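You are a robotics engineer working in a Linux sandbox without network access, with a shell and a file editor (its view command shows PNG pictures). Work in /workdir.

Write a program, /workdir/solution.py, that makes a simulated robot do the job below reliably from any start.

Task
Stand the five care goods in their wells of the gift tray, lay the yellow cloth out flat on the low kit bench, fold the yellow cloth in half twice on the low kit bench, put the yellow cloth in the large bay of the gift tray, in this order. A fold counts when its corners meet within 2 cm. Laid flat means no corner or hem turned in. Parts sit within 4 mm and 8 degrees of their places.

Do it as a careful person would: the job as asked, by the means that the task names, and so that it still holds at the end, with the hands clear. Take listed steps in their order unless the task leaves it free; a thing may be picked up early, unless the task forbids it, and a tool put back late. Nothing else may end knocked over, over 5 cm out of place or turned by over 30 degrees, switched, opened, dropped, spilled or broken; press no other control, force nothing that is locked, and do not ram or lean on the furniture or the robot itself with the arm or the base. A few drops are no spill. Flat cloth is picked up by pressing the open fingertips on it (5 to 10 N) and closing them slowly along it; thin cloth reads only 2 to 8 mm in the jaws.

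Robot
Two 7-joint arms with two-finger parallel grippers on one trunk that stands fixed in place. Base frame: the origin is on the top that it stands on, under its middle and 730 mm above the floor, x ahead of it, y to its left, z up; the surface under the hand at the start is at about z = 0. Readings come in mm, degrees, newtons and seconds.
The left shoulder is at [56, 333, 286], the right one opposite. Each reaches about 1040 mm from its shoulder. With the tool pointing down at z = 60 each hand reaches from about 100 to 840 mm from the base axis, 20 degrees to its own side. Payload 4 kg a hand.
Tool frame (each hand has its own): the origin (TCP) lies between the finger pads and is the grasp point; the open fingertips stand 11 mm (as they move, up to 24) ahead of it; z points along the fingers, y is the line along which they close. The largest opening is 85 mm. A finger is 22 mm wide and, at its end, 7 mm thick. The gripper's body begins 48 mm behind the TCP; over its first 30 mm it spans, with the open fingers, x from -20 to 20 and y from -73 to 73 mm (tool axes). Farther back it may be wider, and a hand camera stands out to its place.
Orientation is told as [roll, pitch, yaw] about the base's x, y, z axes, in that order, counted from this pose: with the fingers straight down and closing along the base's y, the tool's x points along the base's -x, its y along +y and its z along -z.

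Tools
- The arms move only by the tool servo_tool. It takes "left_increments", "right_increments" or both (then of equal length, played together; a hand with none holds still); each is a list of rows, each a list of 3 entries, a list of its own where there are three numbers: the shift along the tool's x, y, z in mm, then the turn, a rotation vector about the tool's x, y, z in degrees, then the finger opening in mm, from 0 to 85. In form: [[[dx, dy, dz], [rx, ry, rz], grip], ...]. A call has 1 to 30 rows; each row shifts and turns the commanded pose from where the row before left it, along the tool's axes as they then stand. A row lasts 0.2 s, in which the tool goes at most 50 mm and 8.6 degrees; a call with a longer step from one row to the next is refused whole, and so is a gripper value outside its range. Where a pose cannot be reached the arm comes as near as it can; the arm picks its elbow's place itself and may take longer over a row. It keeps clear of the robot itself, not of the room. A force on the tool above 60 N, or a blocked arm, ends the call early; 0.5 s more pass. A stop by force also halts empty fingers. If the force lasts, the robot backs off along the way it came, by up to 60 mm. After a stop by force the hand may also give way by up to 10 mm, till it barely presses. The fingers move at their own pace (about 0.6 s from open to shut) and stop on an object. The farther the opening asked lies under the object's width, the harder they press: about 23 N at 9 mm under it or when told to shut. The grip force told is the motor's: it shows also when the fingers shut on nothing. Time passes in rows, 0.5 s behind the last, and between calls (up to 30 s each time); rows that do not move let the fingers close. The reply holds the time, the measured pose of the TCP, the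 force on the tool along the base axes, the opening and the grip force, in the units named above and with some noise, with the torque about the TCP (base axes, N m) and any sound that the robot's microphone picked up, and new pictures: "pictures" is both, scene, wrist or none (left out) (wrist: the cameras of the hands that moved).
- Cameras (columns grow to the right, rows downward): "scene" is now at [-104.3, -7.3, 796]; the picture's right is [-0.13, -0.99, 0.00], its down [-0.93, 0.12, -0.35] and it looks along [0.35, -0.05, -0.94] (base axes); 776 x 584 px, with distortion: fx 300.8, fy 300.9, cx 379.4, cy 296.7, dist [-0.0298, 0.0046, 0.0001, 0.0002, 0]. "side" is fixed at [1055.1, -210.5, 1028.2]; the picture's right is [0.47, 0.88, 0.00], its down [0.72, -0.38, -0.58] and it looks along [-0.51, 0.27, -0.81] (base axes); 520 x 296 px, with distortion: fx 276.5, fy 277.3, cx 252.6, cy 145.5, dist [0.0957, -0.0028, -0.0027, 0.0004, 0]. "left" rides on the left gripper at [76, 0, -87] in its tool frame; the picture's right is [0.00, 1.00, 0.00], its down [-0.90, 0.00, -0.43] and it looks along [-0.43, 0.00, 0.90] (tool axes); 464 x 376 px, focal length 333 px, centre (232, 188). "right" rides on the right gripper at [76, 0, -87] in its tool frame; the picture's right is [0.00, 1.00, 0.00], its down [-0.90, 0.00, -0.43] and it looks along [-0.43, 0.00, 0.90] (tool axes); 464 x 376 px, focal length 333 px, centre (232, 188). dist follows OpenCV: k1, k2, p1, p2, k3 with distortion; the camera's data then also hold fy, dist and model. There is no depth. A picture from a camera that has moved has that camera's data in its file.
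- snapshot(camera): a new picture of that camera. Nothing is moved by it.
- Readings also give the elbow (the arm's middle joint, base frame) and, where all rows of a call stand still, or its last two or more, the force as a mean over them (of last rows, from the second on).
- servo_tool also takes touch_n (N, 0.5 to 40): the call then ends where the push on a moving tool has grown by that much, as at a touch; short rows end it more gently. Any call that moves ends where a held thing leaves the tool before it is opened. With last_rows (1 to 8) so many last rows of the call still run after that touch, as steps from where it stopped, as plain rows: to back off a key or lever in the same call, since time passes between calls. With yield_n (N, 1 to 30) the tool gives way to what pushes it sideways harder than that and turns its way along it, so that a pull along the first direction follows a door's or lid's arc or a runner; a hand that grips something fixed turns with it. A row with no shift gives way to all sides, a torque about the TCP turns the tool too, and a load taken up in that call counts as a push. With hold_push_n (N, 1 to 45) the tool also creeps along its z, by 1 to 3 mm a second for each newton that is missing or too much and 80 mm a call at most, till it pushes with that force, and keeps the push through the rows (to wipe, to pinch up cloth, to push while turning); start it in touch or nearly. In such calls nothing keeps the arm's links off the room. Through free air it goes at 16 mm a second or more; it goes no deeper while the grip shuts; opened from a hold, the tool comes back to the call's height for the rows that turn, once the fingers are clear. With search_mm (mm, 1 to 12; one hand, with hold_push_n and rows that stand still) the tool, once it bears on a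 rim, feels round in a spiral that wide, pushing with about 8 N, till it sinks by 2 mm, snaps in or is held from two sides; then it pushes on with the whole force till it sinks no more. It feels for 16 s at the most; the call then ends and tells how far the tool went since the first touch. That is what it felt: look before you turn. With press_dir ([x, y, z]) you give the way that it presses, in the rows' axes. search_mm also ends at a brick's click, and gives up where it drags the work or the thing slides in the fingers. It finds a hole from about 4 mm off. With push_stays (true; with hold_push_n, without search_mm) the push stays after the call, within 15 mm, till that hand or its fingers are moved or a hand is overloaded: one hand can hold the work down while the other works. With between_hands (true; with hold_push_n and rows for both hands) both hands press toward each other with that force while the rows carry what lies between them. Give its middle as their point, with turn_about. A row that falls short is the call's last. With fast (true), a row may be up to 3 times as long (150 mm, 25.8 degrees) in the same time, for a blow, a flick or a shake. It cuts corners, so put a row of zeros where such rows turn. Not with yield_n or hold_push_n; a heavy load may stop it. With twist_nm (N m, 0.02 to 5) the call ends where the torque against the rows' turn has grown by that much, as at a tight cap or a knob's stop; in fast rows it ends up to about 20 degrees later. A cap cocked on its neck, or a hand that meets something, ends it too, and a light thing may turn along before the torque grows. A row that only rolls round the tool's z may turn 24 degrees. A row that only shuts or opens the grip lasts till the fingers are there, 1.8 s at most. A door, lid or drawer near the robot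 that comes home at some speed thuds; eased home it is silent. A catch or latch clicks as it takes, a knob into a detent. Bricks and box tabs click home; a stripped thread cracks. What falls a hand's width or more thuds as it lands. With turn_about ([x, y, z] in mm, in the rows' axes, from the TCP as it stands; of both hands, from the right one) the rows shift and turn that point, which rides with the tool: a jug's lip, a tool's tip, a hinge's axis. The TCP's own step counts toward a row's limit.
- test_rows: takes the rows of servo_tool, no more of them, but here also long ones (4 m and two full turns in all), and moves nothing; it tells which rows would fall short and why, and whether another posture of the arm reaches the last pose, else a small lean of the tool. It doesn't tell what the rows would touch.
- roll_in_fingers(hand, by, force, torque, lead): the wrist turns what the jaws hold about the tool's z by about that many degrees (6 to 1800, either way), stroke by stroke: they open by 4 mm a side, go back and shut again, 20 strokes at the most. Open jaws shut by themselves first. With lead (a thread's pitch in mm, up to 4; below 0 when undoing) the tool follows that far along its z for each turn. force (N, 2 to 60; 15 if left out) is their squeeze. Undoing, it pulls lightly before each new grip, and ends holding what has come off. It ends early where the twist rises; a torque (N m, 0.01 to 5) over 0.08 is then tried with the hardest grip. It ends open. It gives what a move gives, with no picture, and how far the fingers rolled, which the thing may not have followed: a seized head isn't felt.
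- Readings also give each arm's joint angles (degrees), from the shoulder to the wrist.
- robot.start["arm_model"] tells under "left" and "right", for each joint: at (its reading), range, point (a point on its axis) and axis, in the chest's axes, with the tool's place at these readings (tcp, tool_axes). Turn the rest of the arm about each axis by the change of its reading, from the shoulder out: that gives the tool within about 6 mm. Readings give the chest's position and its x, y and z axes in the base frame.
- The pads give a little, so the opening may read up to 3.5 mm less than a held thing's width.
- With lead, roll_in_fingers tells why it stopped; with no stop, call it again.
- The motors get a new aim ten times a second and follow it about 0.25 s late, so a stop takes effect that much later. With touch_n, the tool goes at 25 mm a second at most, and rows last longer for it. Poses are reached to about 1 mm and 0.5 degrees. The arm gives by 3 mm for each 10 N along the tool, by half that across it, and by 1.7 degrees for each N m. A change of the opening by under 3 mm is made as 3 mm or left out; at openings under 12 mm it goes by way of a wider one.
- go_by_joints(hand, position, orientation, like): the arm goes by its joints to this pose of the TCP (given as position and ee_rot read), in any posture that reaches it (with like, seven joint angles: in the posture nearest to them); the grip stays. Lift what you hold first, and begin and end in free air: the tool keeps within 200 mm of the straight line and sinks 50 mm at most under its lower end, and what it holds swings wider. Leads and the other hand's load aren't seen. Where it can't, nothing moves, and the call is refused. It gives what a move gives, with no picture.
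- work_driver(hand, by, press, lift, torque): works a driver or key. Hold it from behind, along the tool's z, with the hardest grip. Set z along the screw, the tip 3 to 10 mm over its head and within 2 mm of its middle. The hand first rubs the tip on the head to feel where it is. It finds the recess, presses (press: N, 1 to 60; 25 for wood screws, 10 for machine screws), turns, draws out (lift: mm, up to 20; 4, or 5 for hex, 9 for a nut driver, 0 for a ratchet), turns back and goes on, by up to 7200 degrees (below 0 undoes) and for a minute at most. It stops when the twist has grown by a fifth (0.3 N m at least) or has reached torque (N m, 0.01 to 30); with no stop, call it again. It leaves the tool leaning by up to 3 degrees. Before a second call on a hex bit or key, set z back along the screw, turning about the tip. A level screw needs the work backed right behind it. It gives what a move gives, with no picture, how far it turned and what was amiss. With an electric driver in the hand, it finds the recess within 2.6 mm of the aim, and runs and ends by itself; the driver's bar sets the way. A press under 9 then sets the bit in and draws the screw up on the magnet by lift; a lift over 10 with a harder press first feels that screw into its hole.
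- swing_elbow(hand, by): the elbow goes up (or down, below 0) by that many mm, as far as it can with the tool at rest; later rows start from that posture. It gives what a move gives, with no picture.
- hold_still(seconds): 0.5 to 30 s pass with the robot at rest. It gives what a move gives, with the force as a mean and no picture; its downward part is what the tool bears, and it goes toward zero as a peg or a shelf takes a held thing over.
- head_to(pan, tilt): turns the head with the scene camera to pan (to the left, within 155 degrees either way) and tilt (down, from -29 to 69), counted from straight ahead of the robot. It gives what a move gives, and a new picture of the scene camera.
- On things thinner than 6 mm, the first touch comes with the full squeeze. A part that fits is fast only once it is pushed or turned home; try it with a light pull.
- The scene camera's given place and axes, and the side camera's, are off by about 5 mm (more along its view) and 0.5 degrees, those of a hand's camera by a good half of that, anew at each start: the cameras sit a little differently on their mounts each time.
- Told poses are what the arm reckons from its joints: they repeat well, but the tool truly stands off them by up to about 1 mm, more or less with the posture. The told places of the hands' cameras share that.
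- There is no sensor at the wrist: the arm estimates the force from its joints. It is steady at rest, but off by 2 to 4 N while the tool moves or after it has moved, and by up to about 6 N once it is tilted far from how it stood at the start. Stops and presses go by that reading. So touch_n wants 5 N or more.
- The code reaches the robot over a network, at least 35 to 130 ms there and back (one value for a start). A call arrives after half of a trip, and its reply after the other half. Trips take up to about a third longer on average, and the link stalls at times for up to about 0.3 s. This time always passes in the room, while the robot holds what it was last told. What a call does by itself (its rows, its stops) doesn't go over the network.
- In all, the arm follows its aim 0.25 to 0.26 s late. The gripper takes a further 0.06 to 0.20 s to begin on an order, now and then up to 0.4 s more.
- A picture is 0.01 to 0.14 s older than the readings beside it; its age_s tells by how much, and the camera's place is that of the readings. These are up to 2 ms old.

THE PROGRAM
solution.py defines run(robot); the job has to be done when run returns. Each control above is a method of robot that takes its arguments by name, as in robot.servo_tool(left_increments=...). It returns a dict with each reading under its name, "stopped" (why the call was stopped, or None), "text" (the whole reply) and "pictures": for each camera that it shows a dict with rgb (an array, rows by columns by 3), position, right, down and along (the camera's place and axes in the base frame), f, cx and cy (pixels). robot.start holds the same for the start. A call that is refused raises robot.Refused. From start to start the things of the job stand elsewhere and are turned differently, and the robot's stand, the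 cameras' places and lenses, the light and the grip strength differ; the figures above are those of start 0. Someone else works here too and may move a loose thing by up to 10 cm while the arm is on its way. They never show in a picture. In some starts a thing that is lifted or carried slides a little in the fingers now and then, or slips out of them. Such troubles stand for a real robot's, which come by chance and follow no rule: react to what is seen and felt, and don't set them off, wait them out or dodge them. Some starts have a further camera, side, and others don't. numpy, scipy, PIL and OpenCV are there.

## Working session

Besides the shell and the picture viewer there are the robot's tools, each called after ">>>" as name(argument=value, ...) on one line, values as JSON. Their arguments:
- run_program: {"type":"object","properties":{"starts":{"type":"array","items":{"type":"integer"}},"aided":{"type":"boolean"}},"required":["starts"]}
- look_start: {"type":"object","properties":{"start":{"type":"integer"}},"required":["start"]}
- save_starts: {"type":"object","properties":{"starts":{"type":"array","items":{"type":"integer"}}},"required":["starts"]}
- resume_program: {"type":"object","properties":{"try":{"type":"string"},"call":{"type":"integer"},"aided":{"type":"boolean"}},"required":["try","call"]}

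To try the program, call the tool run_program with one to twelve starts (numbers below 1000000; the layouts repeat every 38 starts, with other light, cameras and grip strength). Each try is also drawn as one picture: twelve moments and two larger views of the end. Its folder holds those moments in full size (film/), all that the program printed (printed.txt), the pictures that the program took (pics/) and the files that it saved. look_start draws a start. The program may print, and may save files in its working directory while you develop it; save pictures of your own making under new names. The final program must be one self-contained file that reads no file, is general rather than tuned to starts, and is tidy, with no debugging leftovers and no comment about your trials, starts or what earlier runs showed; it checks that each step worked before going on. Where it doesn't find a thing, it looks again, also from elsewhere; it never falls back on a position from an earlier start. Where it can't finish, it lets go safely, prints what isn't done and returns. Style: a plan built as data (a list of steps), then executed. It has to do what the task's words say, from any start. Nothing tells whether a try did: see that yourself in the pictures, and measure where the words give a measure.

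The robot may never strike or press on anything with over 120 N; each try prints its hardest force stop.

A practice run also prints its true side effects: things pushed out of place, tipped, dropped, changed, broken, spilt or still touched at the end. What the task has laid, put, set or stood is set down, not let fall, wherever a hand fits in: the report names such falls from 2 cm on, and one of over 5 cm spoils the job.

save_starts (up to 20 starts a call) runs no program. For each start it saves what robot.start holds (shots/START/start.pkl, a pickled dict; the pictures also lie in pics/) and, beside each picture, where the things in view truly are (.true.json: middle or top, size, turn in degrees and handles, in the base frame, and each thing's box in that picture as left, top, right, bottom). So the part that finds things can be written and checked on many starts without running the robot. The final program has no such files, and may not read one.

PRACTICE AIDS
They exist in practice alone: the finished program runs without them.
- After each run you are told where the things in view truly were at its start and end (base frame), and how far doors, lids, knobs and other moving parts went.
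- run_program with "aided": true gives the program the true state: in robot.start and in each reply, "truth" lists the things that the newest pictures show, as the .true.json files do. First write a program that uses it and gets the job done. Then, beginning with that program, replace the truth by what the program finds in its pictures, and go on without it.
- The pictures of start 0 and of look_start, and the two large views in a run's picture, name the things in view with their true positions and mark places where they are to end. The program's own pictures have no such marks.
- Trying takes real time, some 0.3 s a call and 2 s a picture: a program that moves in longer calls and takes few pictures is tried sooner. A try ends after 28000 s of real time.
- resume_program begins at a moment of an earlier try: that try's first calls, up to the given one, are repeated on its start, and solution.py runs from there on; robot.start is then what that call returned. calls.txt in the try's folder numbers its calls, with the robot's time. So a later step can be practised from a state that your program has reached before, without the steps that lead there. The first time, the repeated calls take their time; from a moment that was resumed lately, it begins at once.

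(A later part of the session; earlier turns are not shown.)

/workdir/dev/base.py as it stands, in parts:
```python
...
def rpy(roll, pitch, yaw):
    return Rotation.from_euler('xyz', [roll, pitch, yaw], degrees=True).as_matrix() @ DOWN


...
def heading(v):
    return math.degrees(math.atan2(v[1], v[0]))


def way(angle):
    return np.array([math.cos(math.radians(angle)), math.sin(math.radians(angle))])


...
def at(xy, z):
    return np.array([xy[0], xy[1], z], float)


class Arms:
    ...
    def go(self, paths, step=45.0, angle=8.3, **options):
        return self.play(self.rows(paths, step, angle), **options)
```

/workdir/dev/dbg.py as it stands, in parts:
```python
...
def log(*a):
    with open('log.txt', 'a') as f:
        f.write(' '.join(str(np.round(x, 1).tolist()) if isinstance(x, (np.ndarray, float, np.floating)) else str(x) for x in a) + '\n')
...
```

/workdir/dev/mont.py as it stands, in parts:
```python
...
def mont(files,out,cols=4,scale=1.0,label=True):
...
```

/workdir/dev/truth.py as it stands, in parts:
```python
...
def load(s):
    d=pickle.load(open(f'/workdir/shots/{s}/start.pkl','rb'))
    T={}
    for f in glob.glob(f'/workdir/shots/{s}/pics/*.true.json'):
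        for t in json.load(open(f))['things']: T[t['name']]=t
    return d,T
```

View /workdir/dev/a.png

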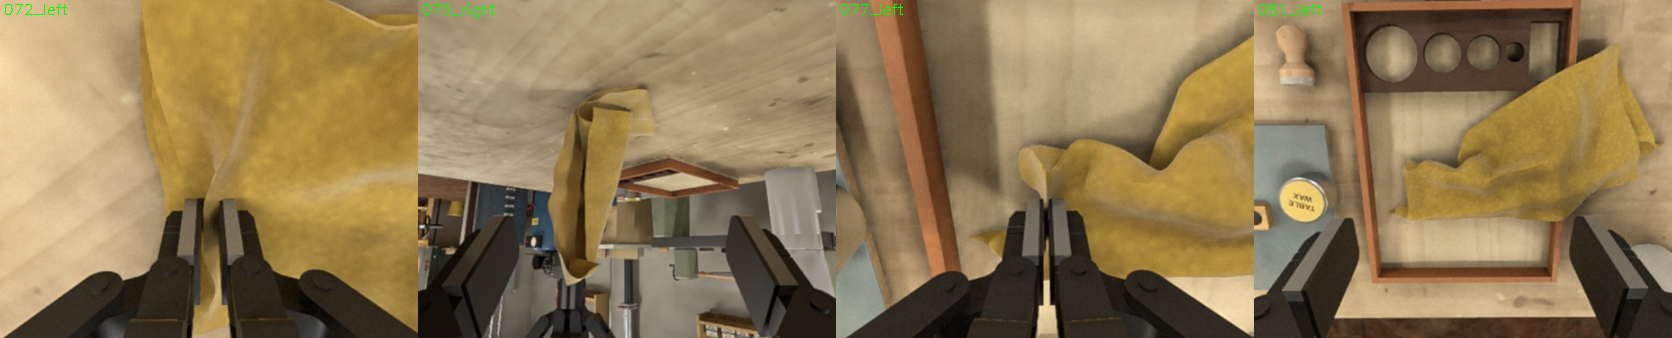

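```bash
cd /workdir && ls dev runs && cat dev/base.py
```

```text
dev:
a.png
b.png
base.py
base0.py
dbg.py
last.sh
mont.py
truth.py
x1.py
x2.py
xlib.py

runs:
003_start0
004_start0
005_start0
005_start17
005_start5
006_start0
006_start14
006_start17
006_start5
007_start17
008_start17
009_start17
010_start17
011_start17
012_start17
013_start17
import math
import numpy as np
import cv2
from scipy.spatial.transform import Rotation

HANDS = ('left', 'right')
DOWN = np.diag([-1.0, 1.0, -1.0])
UP = np.array([0.0, 0.0, 1.0])


def unit(v):
    v = np.asarray(v, float)
    return v / (np.linalg.norm(v) + 1e-12)


def rpy(roll, pitch, yaw):
    return Rotation.from_euler('xyz', [roll, pitch, yaw], degrees=True).as_matrix() @ DOWN


def turn(vector):
    return cv2.Rodrigues(np.radians(np.asarray(vector, float)))[0]


def turn_of(matrix):
    return Rotation.from_matrix(matrix).as_rotvec(degrees=True)


def heading(v):
    return math.degrees(math.atan2(v[1], v[0]))


def way(angle):
    return np.array([math.cos(math.radians(angle)), math.sin(math.radians(angle))])


def wrap(angle):
    return (angle + 180.0) % 360.0 - 180.0


def at(xy, z):
    return np.array([xy[0], xy[1], z], float)


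class Arms:
    UPPER, FORE, HAND = 421.0, 314.5, 309.5

    def __init__(self, robot):
        self.robot = robot
        self.now = robot.start
        self.grip = {h: 85.0 for h in HANDS}
        chest = np.array(robot.start['chest position'], float)
        self.shoulder = {h: chest + robot.start['arm_model'][h]['point'][1] for h in HANDS}

    def pose(self, hand):
        return np.array(self.now[hand + '_position'], float), rpy(*self.now[hand + '_ee_rot'])

    def width(self, hand):
        return self.now[hand + '_gripper_width']

    def posture(self, hand, p, R):
        """Reach to the wrist, wrist bend and wrist roll for a pose, with the elbow up."""
        wrist = p - self.HAND * R[:, 2]
        line = wrist - self.shoulder[hand]
        reach = np.linalg.norm(line)
        d = min(reach, self.UPPER + self.FORE - 1)
        a = (self.UPPER ** 2 - self.FORE ** 2 + d * d) / (2 * d)
        e = unit(line)
        elbow = a * e + math.sqrt(max(self.UPPER ** 2 - a * a, 0)) * unit(UP - e * e[2])
        fore = unit(d * e - elbow)
        hinge = unit(np.cross(fore, R[:, 2]))
        bend = math.degrees(math.acos(np.clip(fore @ R[:, 2], -1, 1)))
        roll = math.degrees(math.atan2(np.cross(hinge, -R[:, 1]) @ R[:, 2], -hinge @ R[:, 1]))
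        return reach, bend, roll

    def legs(self, hand, stops):
        p, R = self.pose(hand)
        grip = self.grip[hand]
        roll = self.posture(hand, p, R)[2]
        told = self.now[hand + '_joint angles'][6] * (1 if hand == 'left' else -1)
        roll = told + wrap(roll - told)
        legs = []
        for stop in stops:
            q, Q, g = (tuple(stop) + (None, None))[:3]
            q = p if q is None else np.asarray(q, float)
            Q = R if Q is None else Q
            grip = grip if g is None else g
            axis = np.cross(R[:, 2], Q[:, 2])
            swing = unit(axis) * math.degrees(math.atan2(np.linalg.norm(axis), R[:, 2] @ Q[:, 2]))
            twist = turn_of((turn(swing) @ R).T @ Q)[2]
            for t in np.linspace(0, 1, 13)[1:]:
                roll += wrap(self.posture(hand, p + t * (q - p), turn(t * swing) @ R @ turn([0, 0, t * twist]))[2] - roll)
            if abs(roll) > 190 and abs(twist) > 1:
                twist -= math.copysign(360, roll)
                roll -= math.copysign(360, roll)
            legs.append((p, R, q - p, swing, twist, grip))
            p, R = q, Q
        return legs

    def rows(self, paths, step, angle):
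        legs = {h: self.legs(h, stops) for h, stops in paths.items()}
        counts = np.max([[max(1, math.ceil(np.linalg.norm(l[2]) / step),
                              math.ceil(math.hypot(np.linalg.norm(l[3]), l[4]) / angle)) for l in ls]
                         for ls in legs.values()], axis=0)
        rows = {}
        for hand, ls in legs.items():
            rows[hand] = []
            for (p, R, shift, swing, twist, grip), n in zip(ls, counts):
                before = R
                for i in range(1, n + 1):
                    after = turn(swing * i / n) @ R @ turn([0, 0, twist * i / n])
                    rows[hand].append([(before.T @ shift / n).tolist(), turn_of(before.T @ after).tolist(), float(grip)])
                    before = after
        return rows

    def play(self, rows, pictures=None, **options):
        total = len(next(iter(rows.values())))
        for i in range(0, total, 30):
            part = {h + '_increments': r[i:i + 30] for h, r in rows.items()}
            if pictures and i + 30 >= total:
                part['pictures'] = pictures
            self.now = self.robot.servo_tool(**part, **options)
            for hand, r in rows.items():
                self.grip[hand] = r[min(i + 30, total) - 1][2]
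            if self.now['stopped']:
                break
        return self.now['stopped']

    def go(self, paths, step=45.0, angle=8.3, **options):
        return self.play(self.rows(paths, step, angle), **options)
```

```bash
cd /workdir && cat dev/dbg.py dev/xlib.py dev/x2.py dev/last.sh dev/truth.py dev/mont.py
```

```text
import time as _time
_T0 = _time.time()
def log(*a):
    with open('log.txt', 'a') as f:
        f.write(' '.join(str(np.round(x, 1).tolist()) if isinstance(x, (np.ndarray, float, np.floating)) else str(x) for x in a) + '\n')
def show(b, tag, hands=HANDS):
    L = b.now
    log(tag, f"t{L['clock']:.0f}/{_time.time()-_T0:.0f}", *[f"|{h[0]} {np.round(L[h+'_position']).astype(int).tolist()} {np.round(L[h+'_ee_rot']).astype(int).tolist()} F{np.round(L[h+'_wrist_force']).astype(int).tolist()} w{L[h+'_gripper_width']} g{L[h+'_grip_force']:.0f}" for h in hands], (L['stopped'] or '')[:60])
def truth(b, name='yellow cloth'):
    for t in b.now.get('truth', []):
        if t['name'] == name: return t
def oc(b):
    t = truth(b)
    return (np.array(t['own_corners']).astype(int).tolist(), t['lies_open']) if t else None

def hand_yaw(b, h, p, close_dir):
    y = heading(close_dir) - 90
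    return min((y, y + 180), key=lambda a: abs(abs(b.posture(h, p, rpy(0, 0, a))[2]) - 70))
def pinch(b, spots, width=44, z0=45, push=7, n=2, pics=None):
    b.go({h: [(at(xy, z0 + 70), rpy(0, 0, yaw), width), (at(xy, z0),)] for h, (xy, yaw) in spots.items()})
    for h, (xy, yaw) in spots.items():
        b.go({h: [(at(xy, 10), rpy(0, 0, yaw))]}, step=5, touch_n=6); show(b, 'touch', [h])
    rows = [[[0,0,0],[0,0,0], width * (1 - (i + 1) / n)] for i in range(n)]
    b.play({h: rows for h in spots}, hold_push_n=push, pictures=pics); show(b, 'pinched', spots)
def corners(b): return np.array(truth(b)['own_corners'])
def bis(C,i):
    return unit(unit(C[(i+1)%4,:2]-C[i,:2])+unit(C[(i-1)%4,:2]-C[i,:2]))
def look(b, c=(420,0)):
    p,_=b.pose('left'); q,_=b.pose('right')
    b.go({'left':[(at(p,max(p[2],110)),),([380,330,250],)],'right':[(at(q,max(q[2],110)),),([c[0],c[1]+30,330],rpy(0,20,90),85)]},pictures='wrist'); log('LOOK',oc(b))
def tilt(d, ang):
    "lean so that the hand's body moves toward d"
    return turn(ang*np.array([-d[1],d[0],0.0]))
def arc(b, ends, height, z_end, tilts=0, n=8, **k):
    paths={}
    for h,e in ends.items():
        p,R=b.pose(h); d=unit(e-p[:2]); tip=p+24*R[:,2]; st=[]
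        for i in range(1,n+1):
            t=i/n; s=(1-math.cos(math.pi*t))/2*0.5+t*0.5
            Q=tilt(d,tilts*t)@R
            q=at(tip[:2]+s*(e-tip[:2]), tip[2]+(z_end-tip[2])*t+height*math.sin(math.pi*t))
            st.append((q-24*Q[:,2],Q))
        paths[h]=st
    b.go(paths,step=22,**k)
def pair(b, pts, gap, yaws0, **k):
    "pts: (centre xy, heading of left-from-right line, z, tilt toward drag dir vector or None)"
    paths={}
    for h,s in zip(HANDS,(1,-1)):
        st=[]
        for c,a,z,t in pts:
            R=rpy(0,0,a+yaws0[h])
            if t is not None and np.linalg.norm(t)>0: R=tilt(unit(t),np.linalg.norm(t))@R
            st.append((at(np.array(c)+s*gap/2*way(a),z)-24*R[:,2],R))
        paths[h]=st
    b.go(paths,**k)
def solo(b,h,pts,yaw,**k):
    st=[]
    for c,z,t in pts:
        R=rpy(0,0,yaw)
        if t is not None and np.linalg.norm(t)>0: R=tilt(unit(t),np.linalg.norm(t))@R
        st.append((at(c,z)-24*R[:,2],R))
    b.go({h:st},**k)
def pinchR(b, spots, width=44, z0=40, push=7, n=2, pics=None):
    "spots: hand -> (tip xy, R)"
    tcp=lambda xy,z,R: at(xy,z)-23*R[:,2]
    b.go({h: [(tcp(xy,z0+60,R), R, width), (tcp(xy,z0-20,R),)] for h, (xy, R) in spots.items()})
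    for h, (xy, R) in spots.items():
        b.go({h: [(tcp(xy,-12,R), R)]}, step=5, touch_n=6); show(b, 'touch', [h])
    rows = [[[0,0,0],[0,0,0], width * (1 - (i + 1) / n)] for i in range(n)]
    b.play({h: rows for h in spots}, hold_push_n=push, pictures=pics); show(b, 'pinched', spots)
def pair2(b, pts, gap, yaws0, splay, **k):
    paths={}
    for h,s in zip(HANDS,(1,-1)):
        st=[]
        for c,a,z,t in pts:
            R=tilt(s*way(a),splay)@rpy(0,0,a+yaws0[h])
            if t is not None and np.linalg.norm(t)>0: R=tilt(unit(t),np.linalg.norm(t))@R
            st.append((at(np.array(c)+s*gap/2*way(a),z)-24*R[:,2],R))
        paths[h]=st
    b.go(paths,**k)

def run(robot):
    b = Arms(robot); b.grip={'left':85,'right':85}
    C=corners(b); k=C[:,:2].mean(0); a=100; d=way(a-90); n=way(a); s=k+d*30+n*60
    pinchR(b,{'left':(s,rpy(0,0,a-180))},width=44,push=9,pics='wrist')
    solo(b,'left',[(s+d*15,60,None),(s+d*70,200,None)],a-180,step=20); show(b,'up',['left']); log(oc(b))
    b.go({'right':[([430,-220,170],rpy(0,-50,90))]},pictures='both')
    bay=np.array([297,396.]); e=way(45); yaw=a-180+(45-(a+90)); o=bay+way(-45)*-10*-1*-1
    solo(b,'left',[(bay-e*70,200,None)],yaw,step=25); show(b,'over',['left']); log(oc(b))
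    solo(b,'left',[(bay+e*s,z,e*t) for s,z,t in [(-70,150,0),(-40,120,0),(30,45,0),(52,18,0)]],yaw,step=20,pictures='wrist'); show(b,'down',['left']); log(oc(b))
    b.play({'left':[[[0,0,0],[0,0,0],30]]}); show(b,'opened',['left'])
    b.go({h:[(b.pose(h)[0]-60*b.pose(h)[1][:,2],)] for h in ['left']})
    b.go({'left':[([330,360,220],rpy(0,10,-225),85)]},pictures='wrist'); log(oc(b))
#!/bin/bash
# last.sh npics cols scale
cd /workdir; r=$(ls -d runs/* | tail -1); date; echo $r; cut -c1-170 $r/log.txt | grep -v ^touch; tail -1 $r/calls.txt; python3 dev/mont.py dev/a.png ${2:-5} ${3:-0.8} $(ls $r/pics/*_{left,right}.png | sed 's/.*pics.//' | sort | sed "s#^#$r/pics/#" | tail -${1:-10})
import pickle,json,glob
def load(s):
    d=pickle.load(open(f'/workdir/shots/{s}/start.pkl','rb'))
    T={}
    for f in glob.glob(f'/workdir/shots/{s}/pics/*.true.json'):
        for t in json.load(open(f))['things']: T[t['name']]=t
    return d,T
import cv2,sys,numpy as np,glob,os
def mont(files,out,cols=4,scale=1.0,label=True):
    ims=[]
    for f in files:
        im=cv2.imread(f) if isinstance(f,str) else f
        if scale!=1: im=cv2.resize(im,None,fx=scale,fy=scale,interpolation=cv2.INTER_CUBIC if scale>1 else cv2.INTER_AREA)
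        if label and isinstance(f,str): cv2.putText(im,os.path.basename(f)[:-4],(3,14),0,0.5,(0,255,0),1)
        ims.append(im)
    H=max(i.shape[0] for i in ims);W=max(i.shape[1] for i in ims)
    rows=(len(ims)+cols-1)//cols
    M=np.zeros((rows*H,min(cols,len(ims))*W,3),np.uint8)
    for k,i in enumerate(ims): M[k//cols*H:k//cols*H+i.shape[0],k%cols*W:k%cols*W+i.shape[1]]=i
    cv2.imwrite(out,M)
if __name__=='__main__':
    mont(sys.argv[4:],sys.argv[1],int(sys.argv[2]),float(sys.argv[3]))
```

View /workdir/start0/pics/000_scene.png

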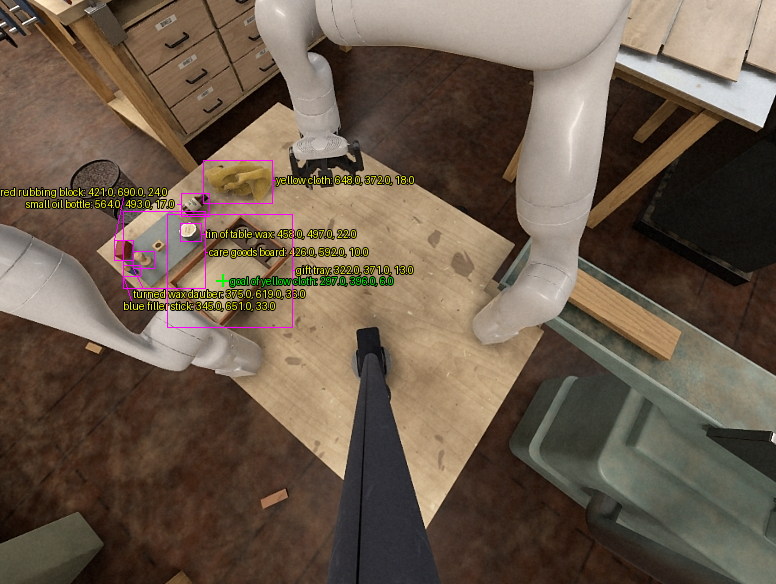

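```bash
cd /workdir && cut -c1-220 runs/012_start17/log.txt; cat runs/012_start17/calls.txt | tail -25; cat shots/17/pics/000_scene.true.json | python3 -c "
import json,sys
d=json.load(sys.stdin)
print(d.keys())
for t in d['things']: print({k:v for k,v in t.items() if k!='box'})
"
```

```text
touch t123/14 |l [406, 71, 22] [0, -4, -80] F[-1, 0, 2] w50.3 g0 stopped in row 7 (left hand): the force on the tool changed 
touch t125/21 |r [428, -43, 23] [0, -4, 100] F[-1, -2, -2] w50.0 g0 stopped in row 7 (right hand): the force on the tool changed
pinched t132/54 |l [407, 70, 26] [0, -4, -80] F[-1, -2, 9] w6.5 g19 |r [430, -41, 26] [0, -4, 100] F[0, -2, 10] w6.5 g4 
up t135/76 |l [307, 55, 204] [0, -4, -80] F[2, 0, -1] w2.7 g10 |r [328, -63, 204] [1, -4, 100] F[-2, 1, -2] w3.1 g24 
([[320, -57, 46], [353, -58, 50], [343, -63, 43], [331, -51, 41]], 0.09)
down t139/98 |l [520, 94, 38] [-25, -4, -78] F[-2, -2, 1] w2.7 g10 |r [541, -25, 37] [25, -4, 98] F[0, 0, -1] w3.1 g24 
([[399, -42, 12], [411, -49, 1], [401, -52, 4], [394, -40, 4]], 0.25)
opened t140/105 |l [520, 94, 36] [-25, -4, -78] F[-1, -1, -1] w25.5 g0 |r [541, -25, 37] [25, -4, 98] F[0, 0, -1] w25.8 g0 
([[400, -42, 13], [411, -49, 1], [401, -52, 4], [395, -39, 4]], 0.27)
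21 76.1 s servo_tool
22 77.4 s servo_tool
23 78.7 s servo_tool
24 80.0 s servo_tool
25 83.1 s servo_tool
26 89.2 s servo_tool
27 91.1 s servo_tool
28 93.0 s servo_tool
29 99.4 s servo_tool
30 104.3 s servo_tool
31 107.7 s servo_tool
32 108.9 s servo_tool
33 110.0 s servo_tool
34 112.7 s servo_tool
35 115.0 s servo_tool
36 118.7 s servo_tool
37 121.2 s servo_tool
38 123.1 s servo_tool
39 124.9 s servo_tool
40 131.7 s servo_tool
41 135.4 s servo_tool
42 139.2 s servo_tool
43 140.3 s servo_tool
44 142.0 s servo_tool
45 145.0 s servo_tool
dict_keys(['time_s', 'things'])
{'name': 'tin of table wax', 'centre': [409.0, 514.0, 22.0], 'size': [50.0, 50.0, 26.0], 'yaw': 29.0, 'tilt': 0, 'foot_top_z': [9.0, 35.0]}
{'name': 'small oil bottle', 'centre': [583.0, 581.0, 42.0], 'size': [34.0, 34.0, 83.0], 'yaw': 27.0, 'tilt': 0, 'foot_top_z': [0.0, 83.0]}
{'name': 'turned wax dauber', 'centre': [505.0, 413.0, 14.0], 'size': [30.0, 30.0, 53.0], 'yaw': 48.0, 'tilt': 93, 'foot_top_z': [-8.0, 36.0]}
{'name': 'blue filler stick', 'centre': [464.0, 598.0, 33.0], 'size': [16.0, 16.0, 47.0], 'yaw': -136.0, 'tilt': 0, 'foot_top_z': [9.0, 56.0]}
{'name': 'red rubbing block', 'centre': [542.0, 646.0, 13.0], 'size': [26.0, 50.0, 30.0], 'yaw': 23.0, 'tilt': 90, 'foot_top_z': [0.0, 26.0]}
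{'name': 'yellow cloth', 'centre': [634.0, 384.0, 16.0], 'corners': [[519.0, 257.0, 1.0], [721.0, 301.0, 11.0], [672.0, 500.0, 8.0], [601.0, 441.0, 12.0]], 'top_z': 55.0, 'own_corners': [[715.0, 446.0, 1.0], [596.0, 433.0, 1.0], [519.0, 257.0, 1.0], [715.0, 322.0, 2.0]], 'lies_open': 0.37}
{'name': 'low kit bench', 'top': [304.0, 92.0, 0.0], 'size': [1180.0, 780.0], 'yaw': -135.0}
{'name': 'large bay of the gift tray', 'top': [297.0, 396.0, 6.0], 'size': [194.0, 200.0], 'yaw': -135.0}
{'name': 'gift tray', 'centre': [322.0, 371.0, 13.0], 'size': [210.0, 286.0, 26.0], 'yaw': -135.0, 'tilt': 0, 'foot_top_z': [0.0, 26.0]}
{'name': 'care goods board', 'centre': [437.0, 578.0, 10.0], 'size': [170.0, 200.0, 19.0], 'yaw': -136.0, 'tilt': 0, 'foot_top_z': [0.0, 19.0]}
```

```bash
cd /workdir && python3 dev/mont.py dev/a.png 3 1.0 runs/003_start0/pics/00{2,3,5,6,8,9}_left.png
```

```text
(no output)
```

View /workdir/dev/a.png

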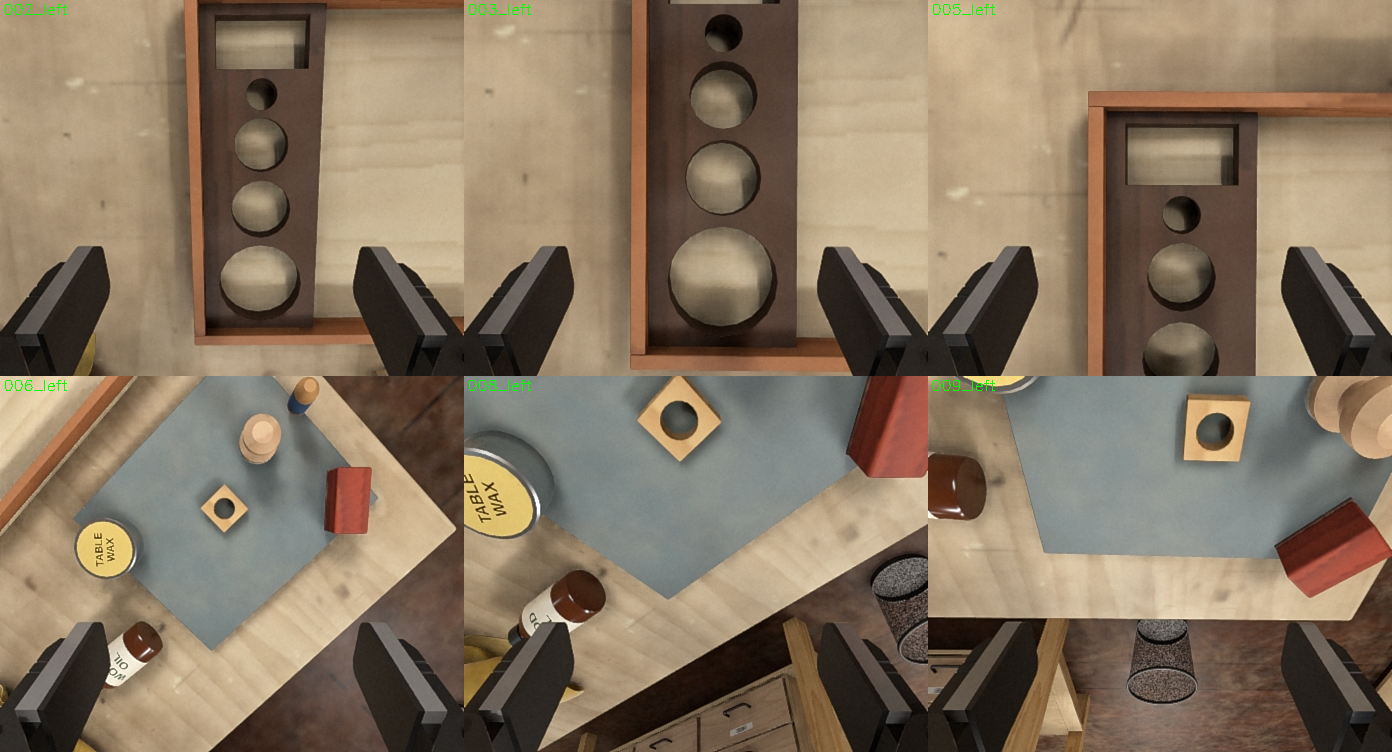

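```bash
cd /workdir
python3 -c "
import cv2,sys
sys.path.insert(0,'dev')
from mont import mont
from truth import load
import numpy as np
ims=[]
for s in range(0,38,2):
    d,T=load(s); im=np.ascontiguousarray(d['pictures']['scene']['rgb'][60:400,40:420,::-1]); cv2.putText(im,str(s)+' '+str(d['head pan, tilt']),(3,14),0,0.5,(0,255,0),1); ims.append(im)
mont(ims,'dev/a.png',5,0.8)
print(d['arm_model']['left']['range'])
"
```

```text
[[-175.0, 175.0], [-126.0, 126.0], [-175.0, 175.0], [2.0, 145.0], [-175.0, 175.0], [-117.0, 117.0], [-175.0, 175.0]]
```

View /workdir/dev/a.png

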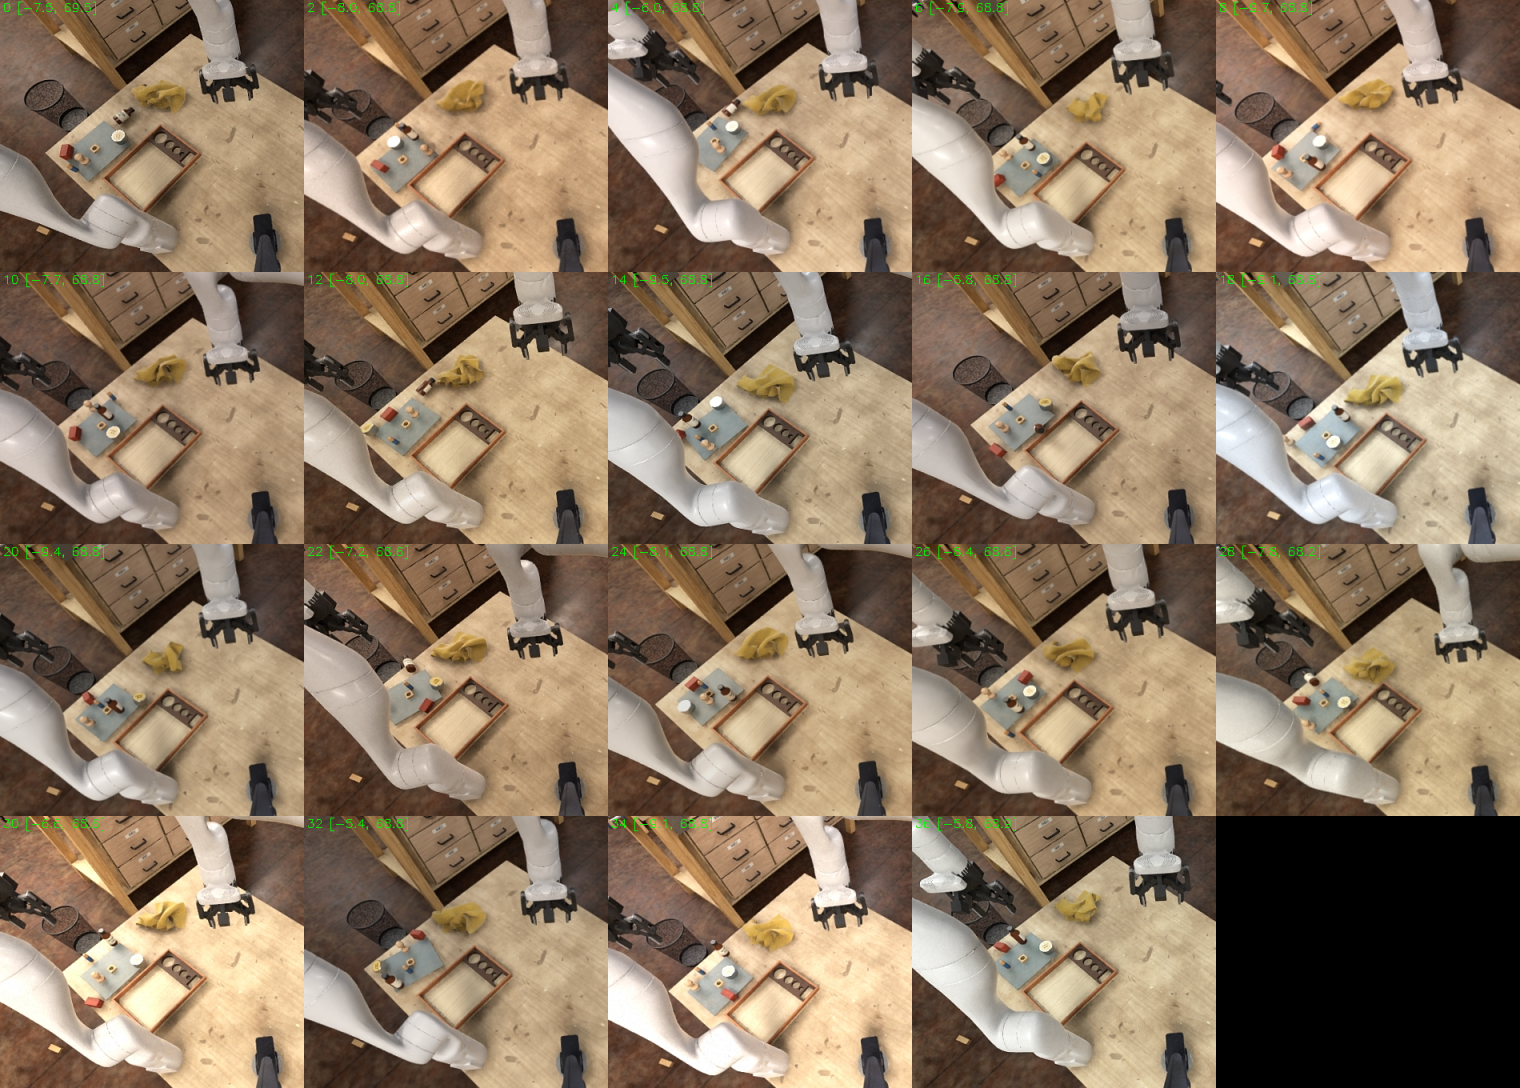

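```bash
cd /workdir && cat > dev/x3.py <<'E'
import pickle
def view(b, target, dist, pitch, yaw):
    R=rpy(0,pitch,yaw); along=R@np.array([-0.43,0,0.903])
    return (np.array(target,float)-dist*along-R@np.array([76,0,-87.]), R, 85)
def run(robot):
    b=Arms(robot); out=[]
    T={t['name']:t for t in robot.start['truth']}
    def shot(tag,stop):
        b.go({'left':[stop,(None,)]},pictures='wrist')
        pic=dict(b.now['pictures']['left']); 
        for t in b.now['truth']: T[t['name']]=t
        out.append(dict(tag=tag,pic=pic,pos=b.now['left_position'],rot=b.now['left_ee_rot'],want=stop[0],joints=b.now['left_joint angles']))
        log(tag,np.array(b.now['left_position'])-stop[0],b.now['clock'],b.now['stopped'])
    tray=np.array(T['gift tray']['centre']); b.go({'right':[([300,-250,260],)]})
    G=at(tray[:2]+np.array([135,210]),15); phi=heading(G[:2]-[60,330])
    for y in (-300,-220,-140,-60): shot('survey',view(b,G,400,3,phi+y))
    W=at(tray[:2]+90*way(-45),20); phi=heading(W[:2]-[60,330])
    for y,d,p in ((-60,270,0),(-140,300,20),(-220,250,0),(-300,280,10)): shot('tray',view(b,W,d,p,phi+y))
    for k,n in enumerate(['tin of table wax','small oil bottle','turned wax dauber','blue filler stick','red rubbing block']):
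        c=np.array(T[n]['centre']); phi=heading(c[:2]-[60,330])
        shot(n,(at(c,150),rpy(0,0,phi-260+40*k),85))
    pickle.dump(dict(views=out,truth=T,start={k:v for k,v in robot.start.items()}),open('data.pkl','wb'))
E
cat dev/base.py dev/dbg.py dev/x3.py > solution.py
```

```text
(no output)
```

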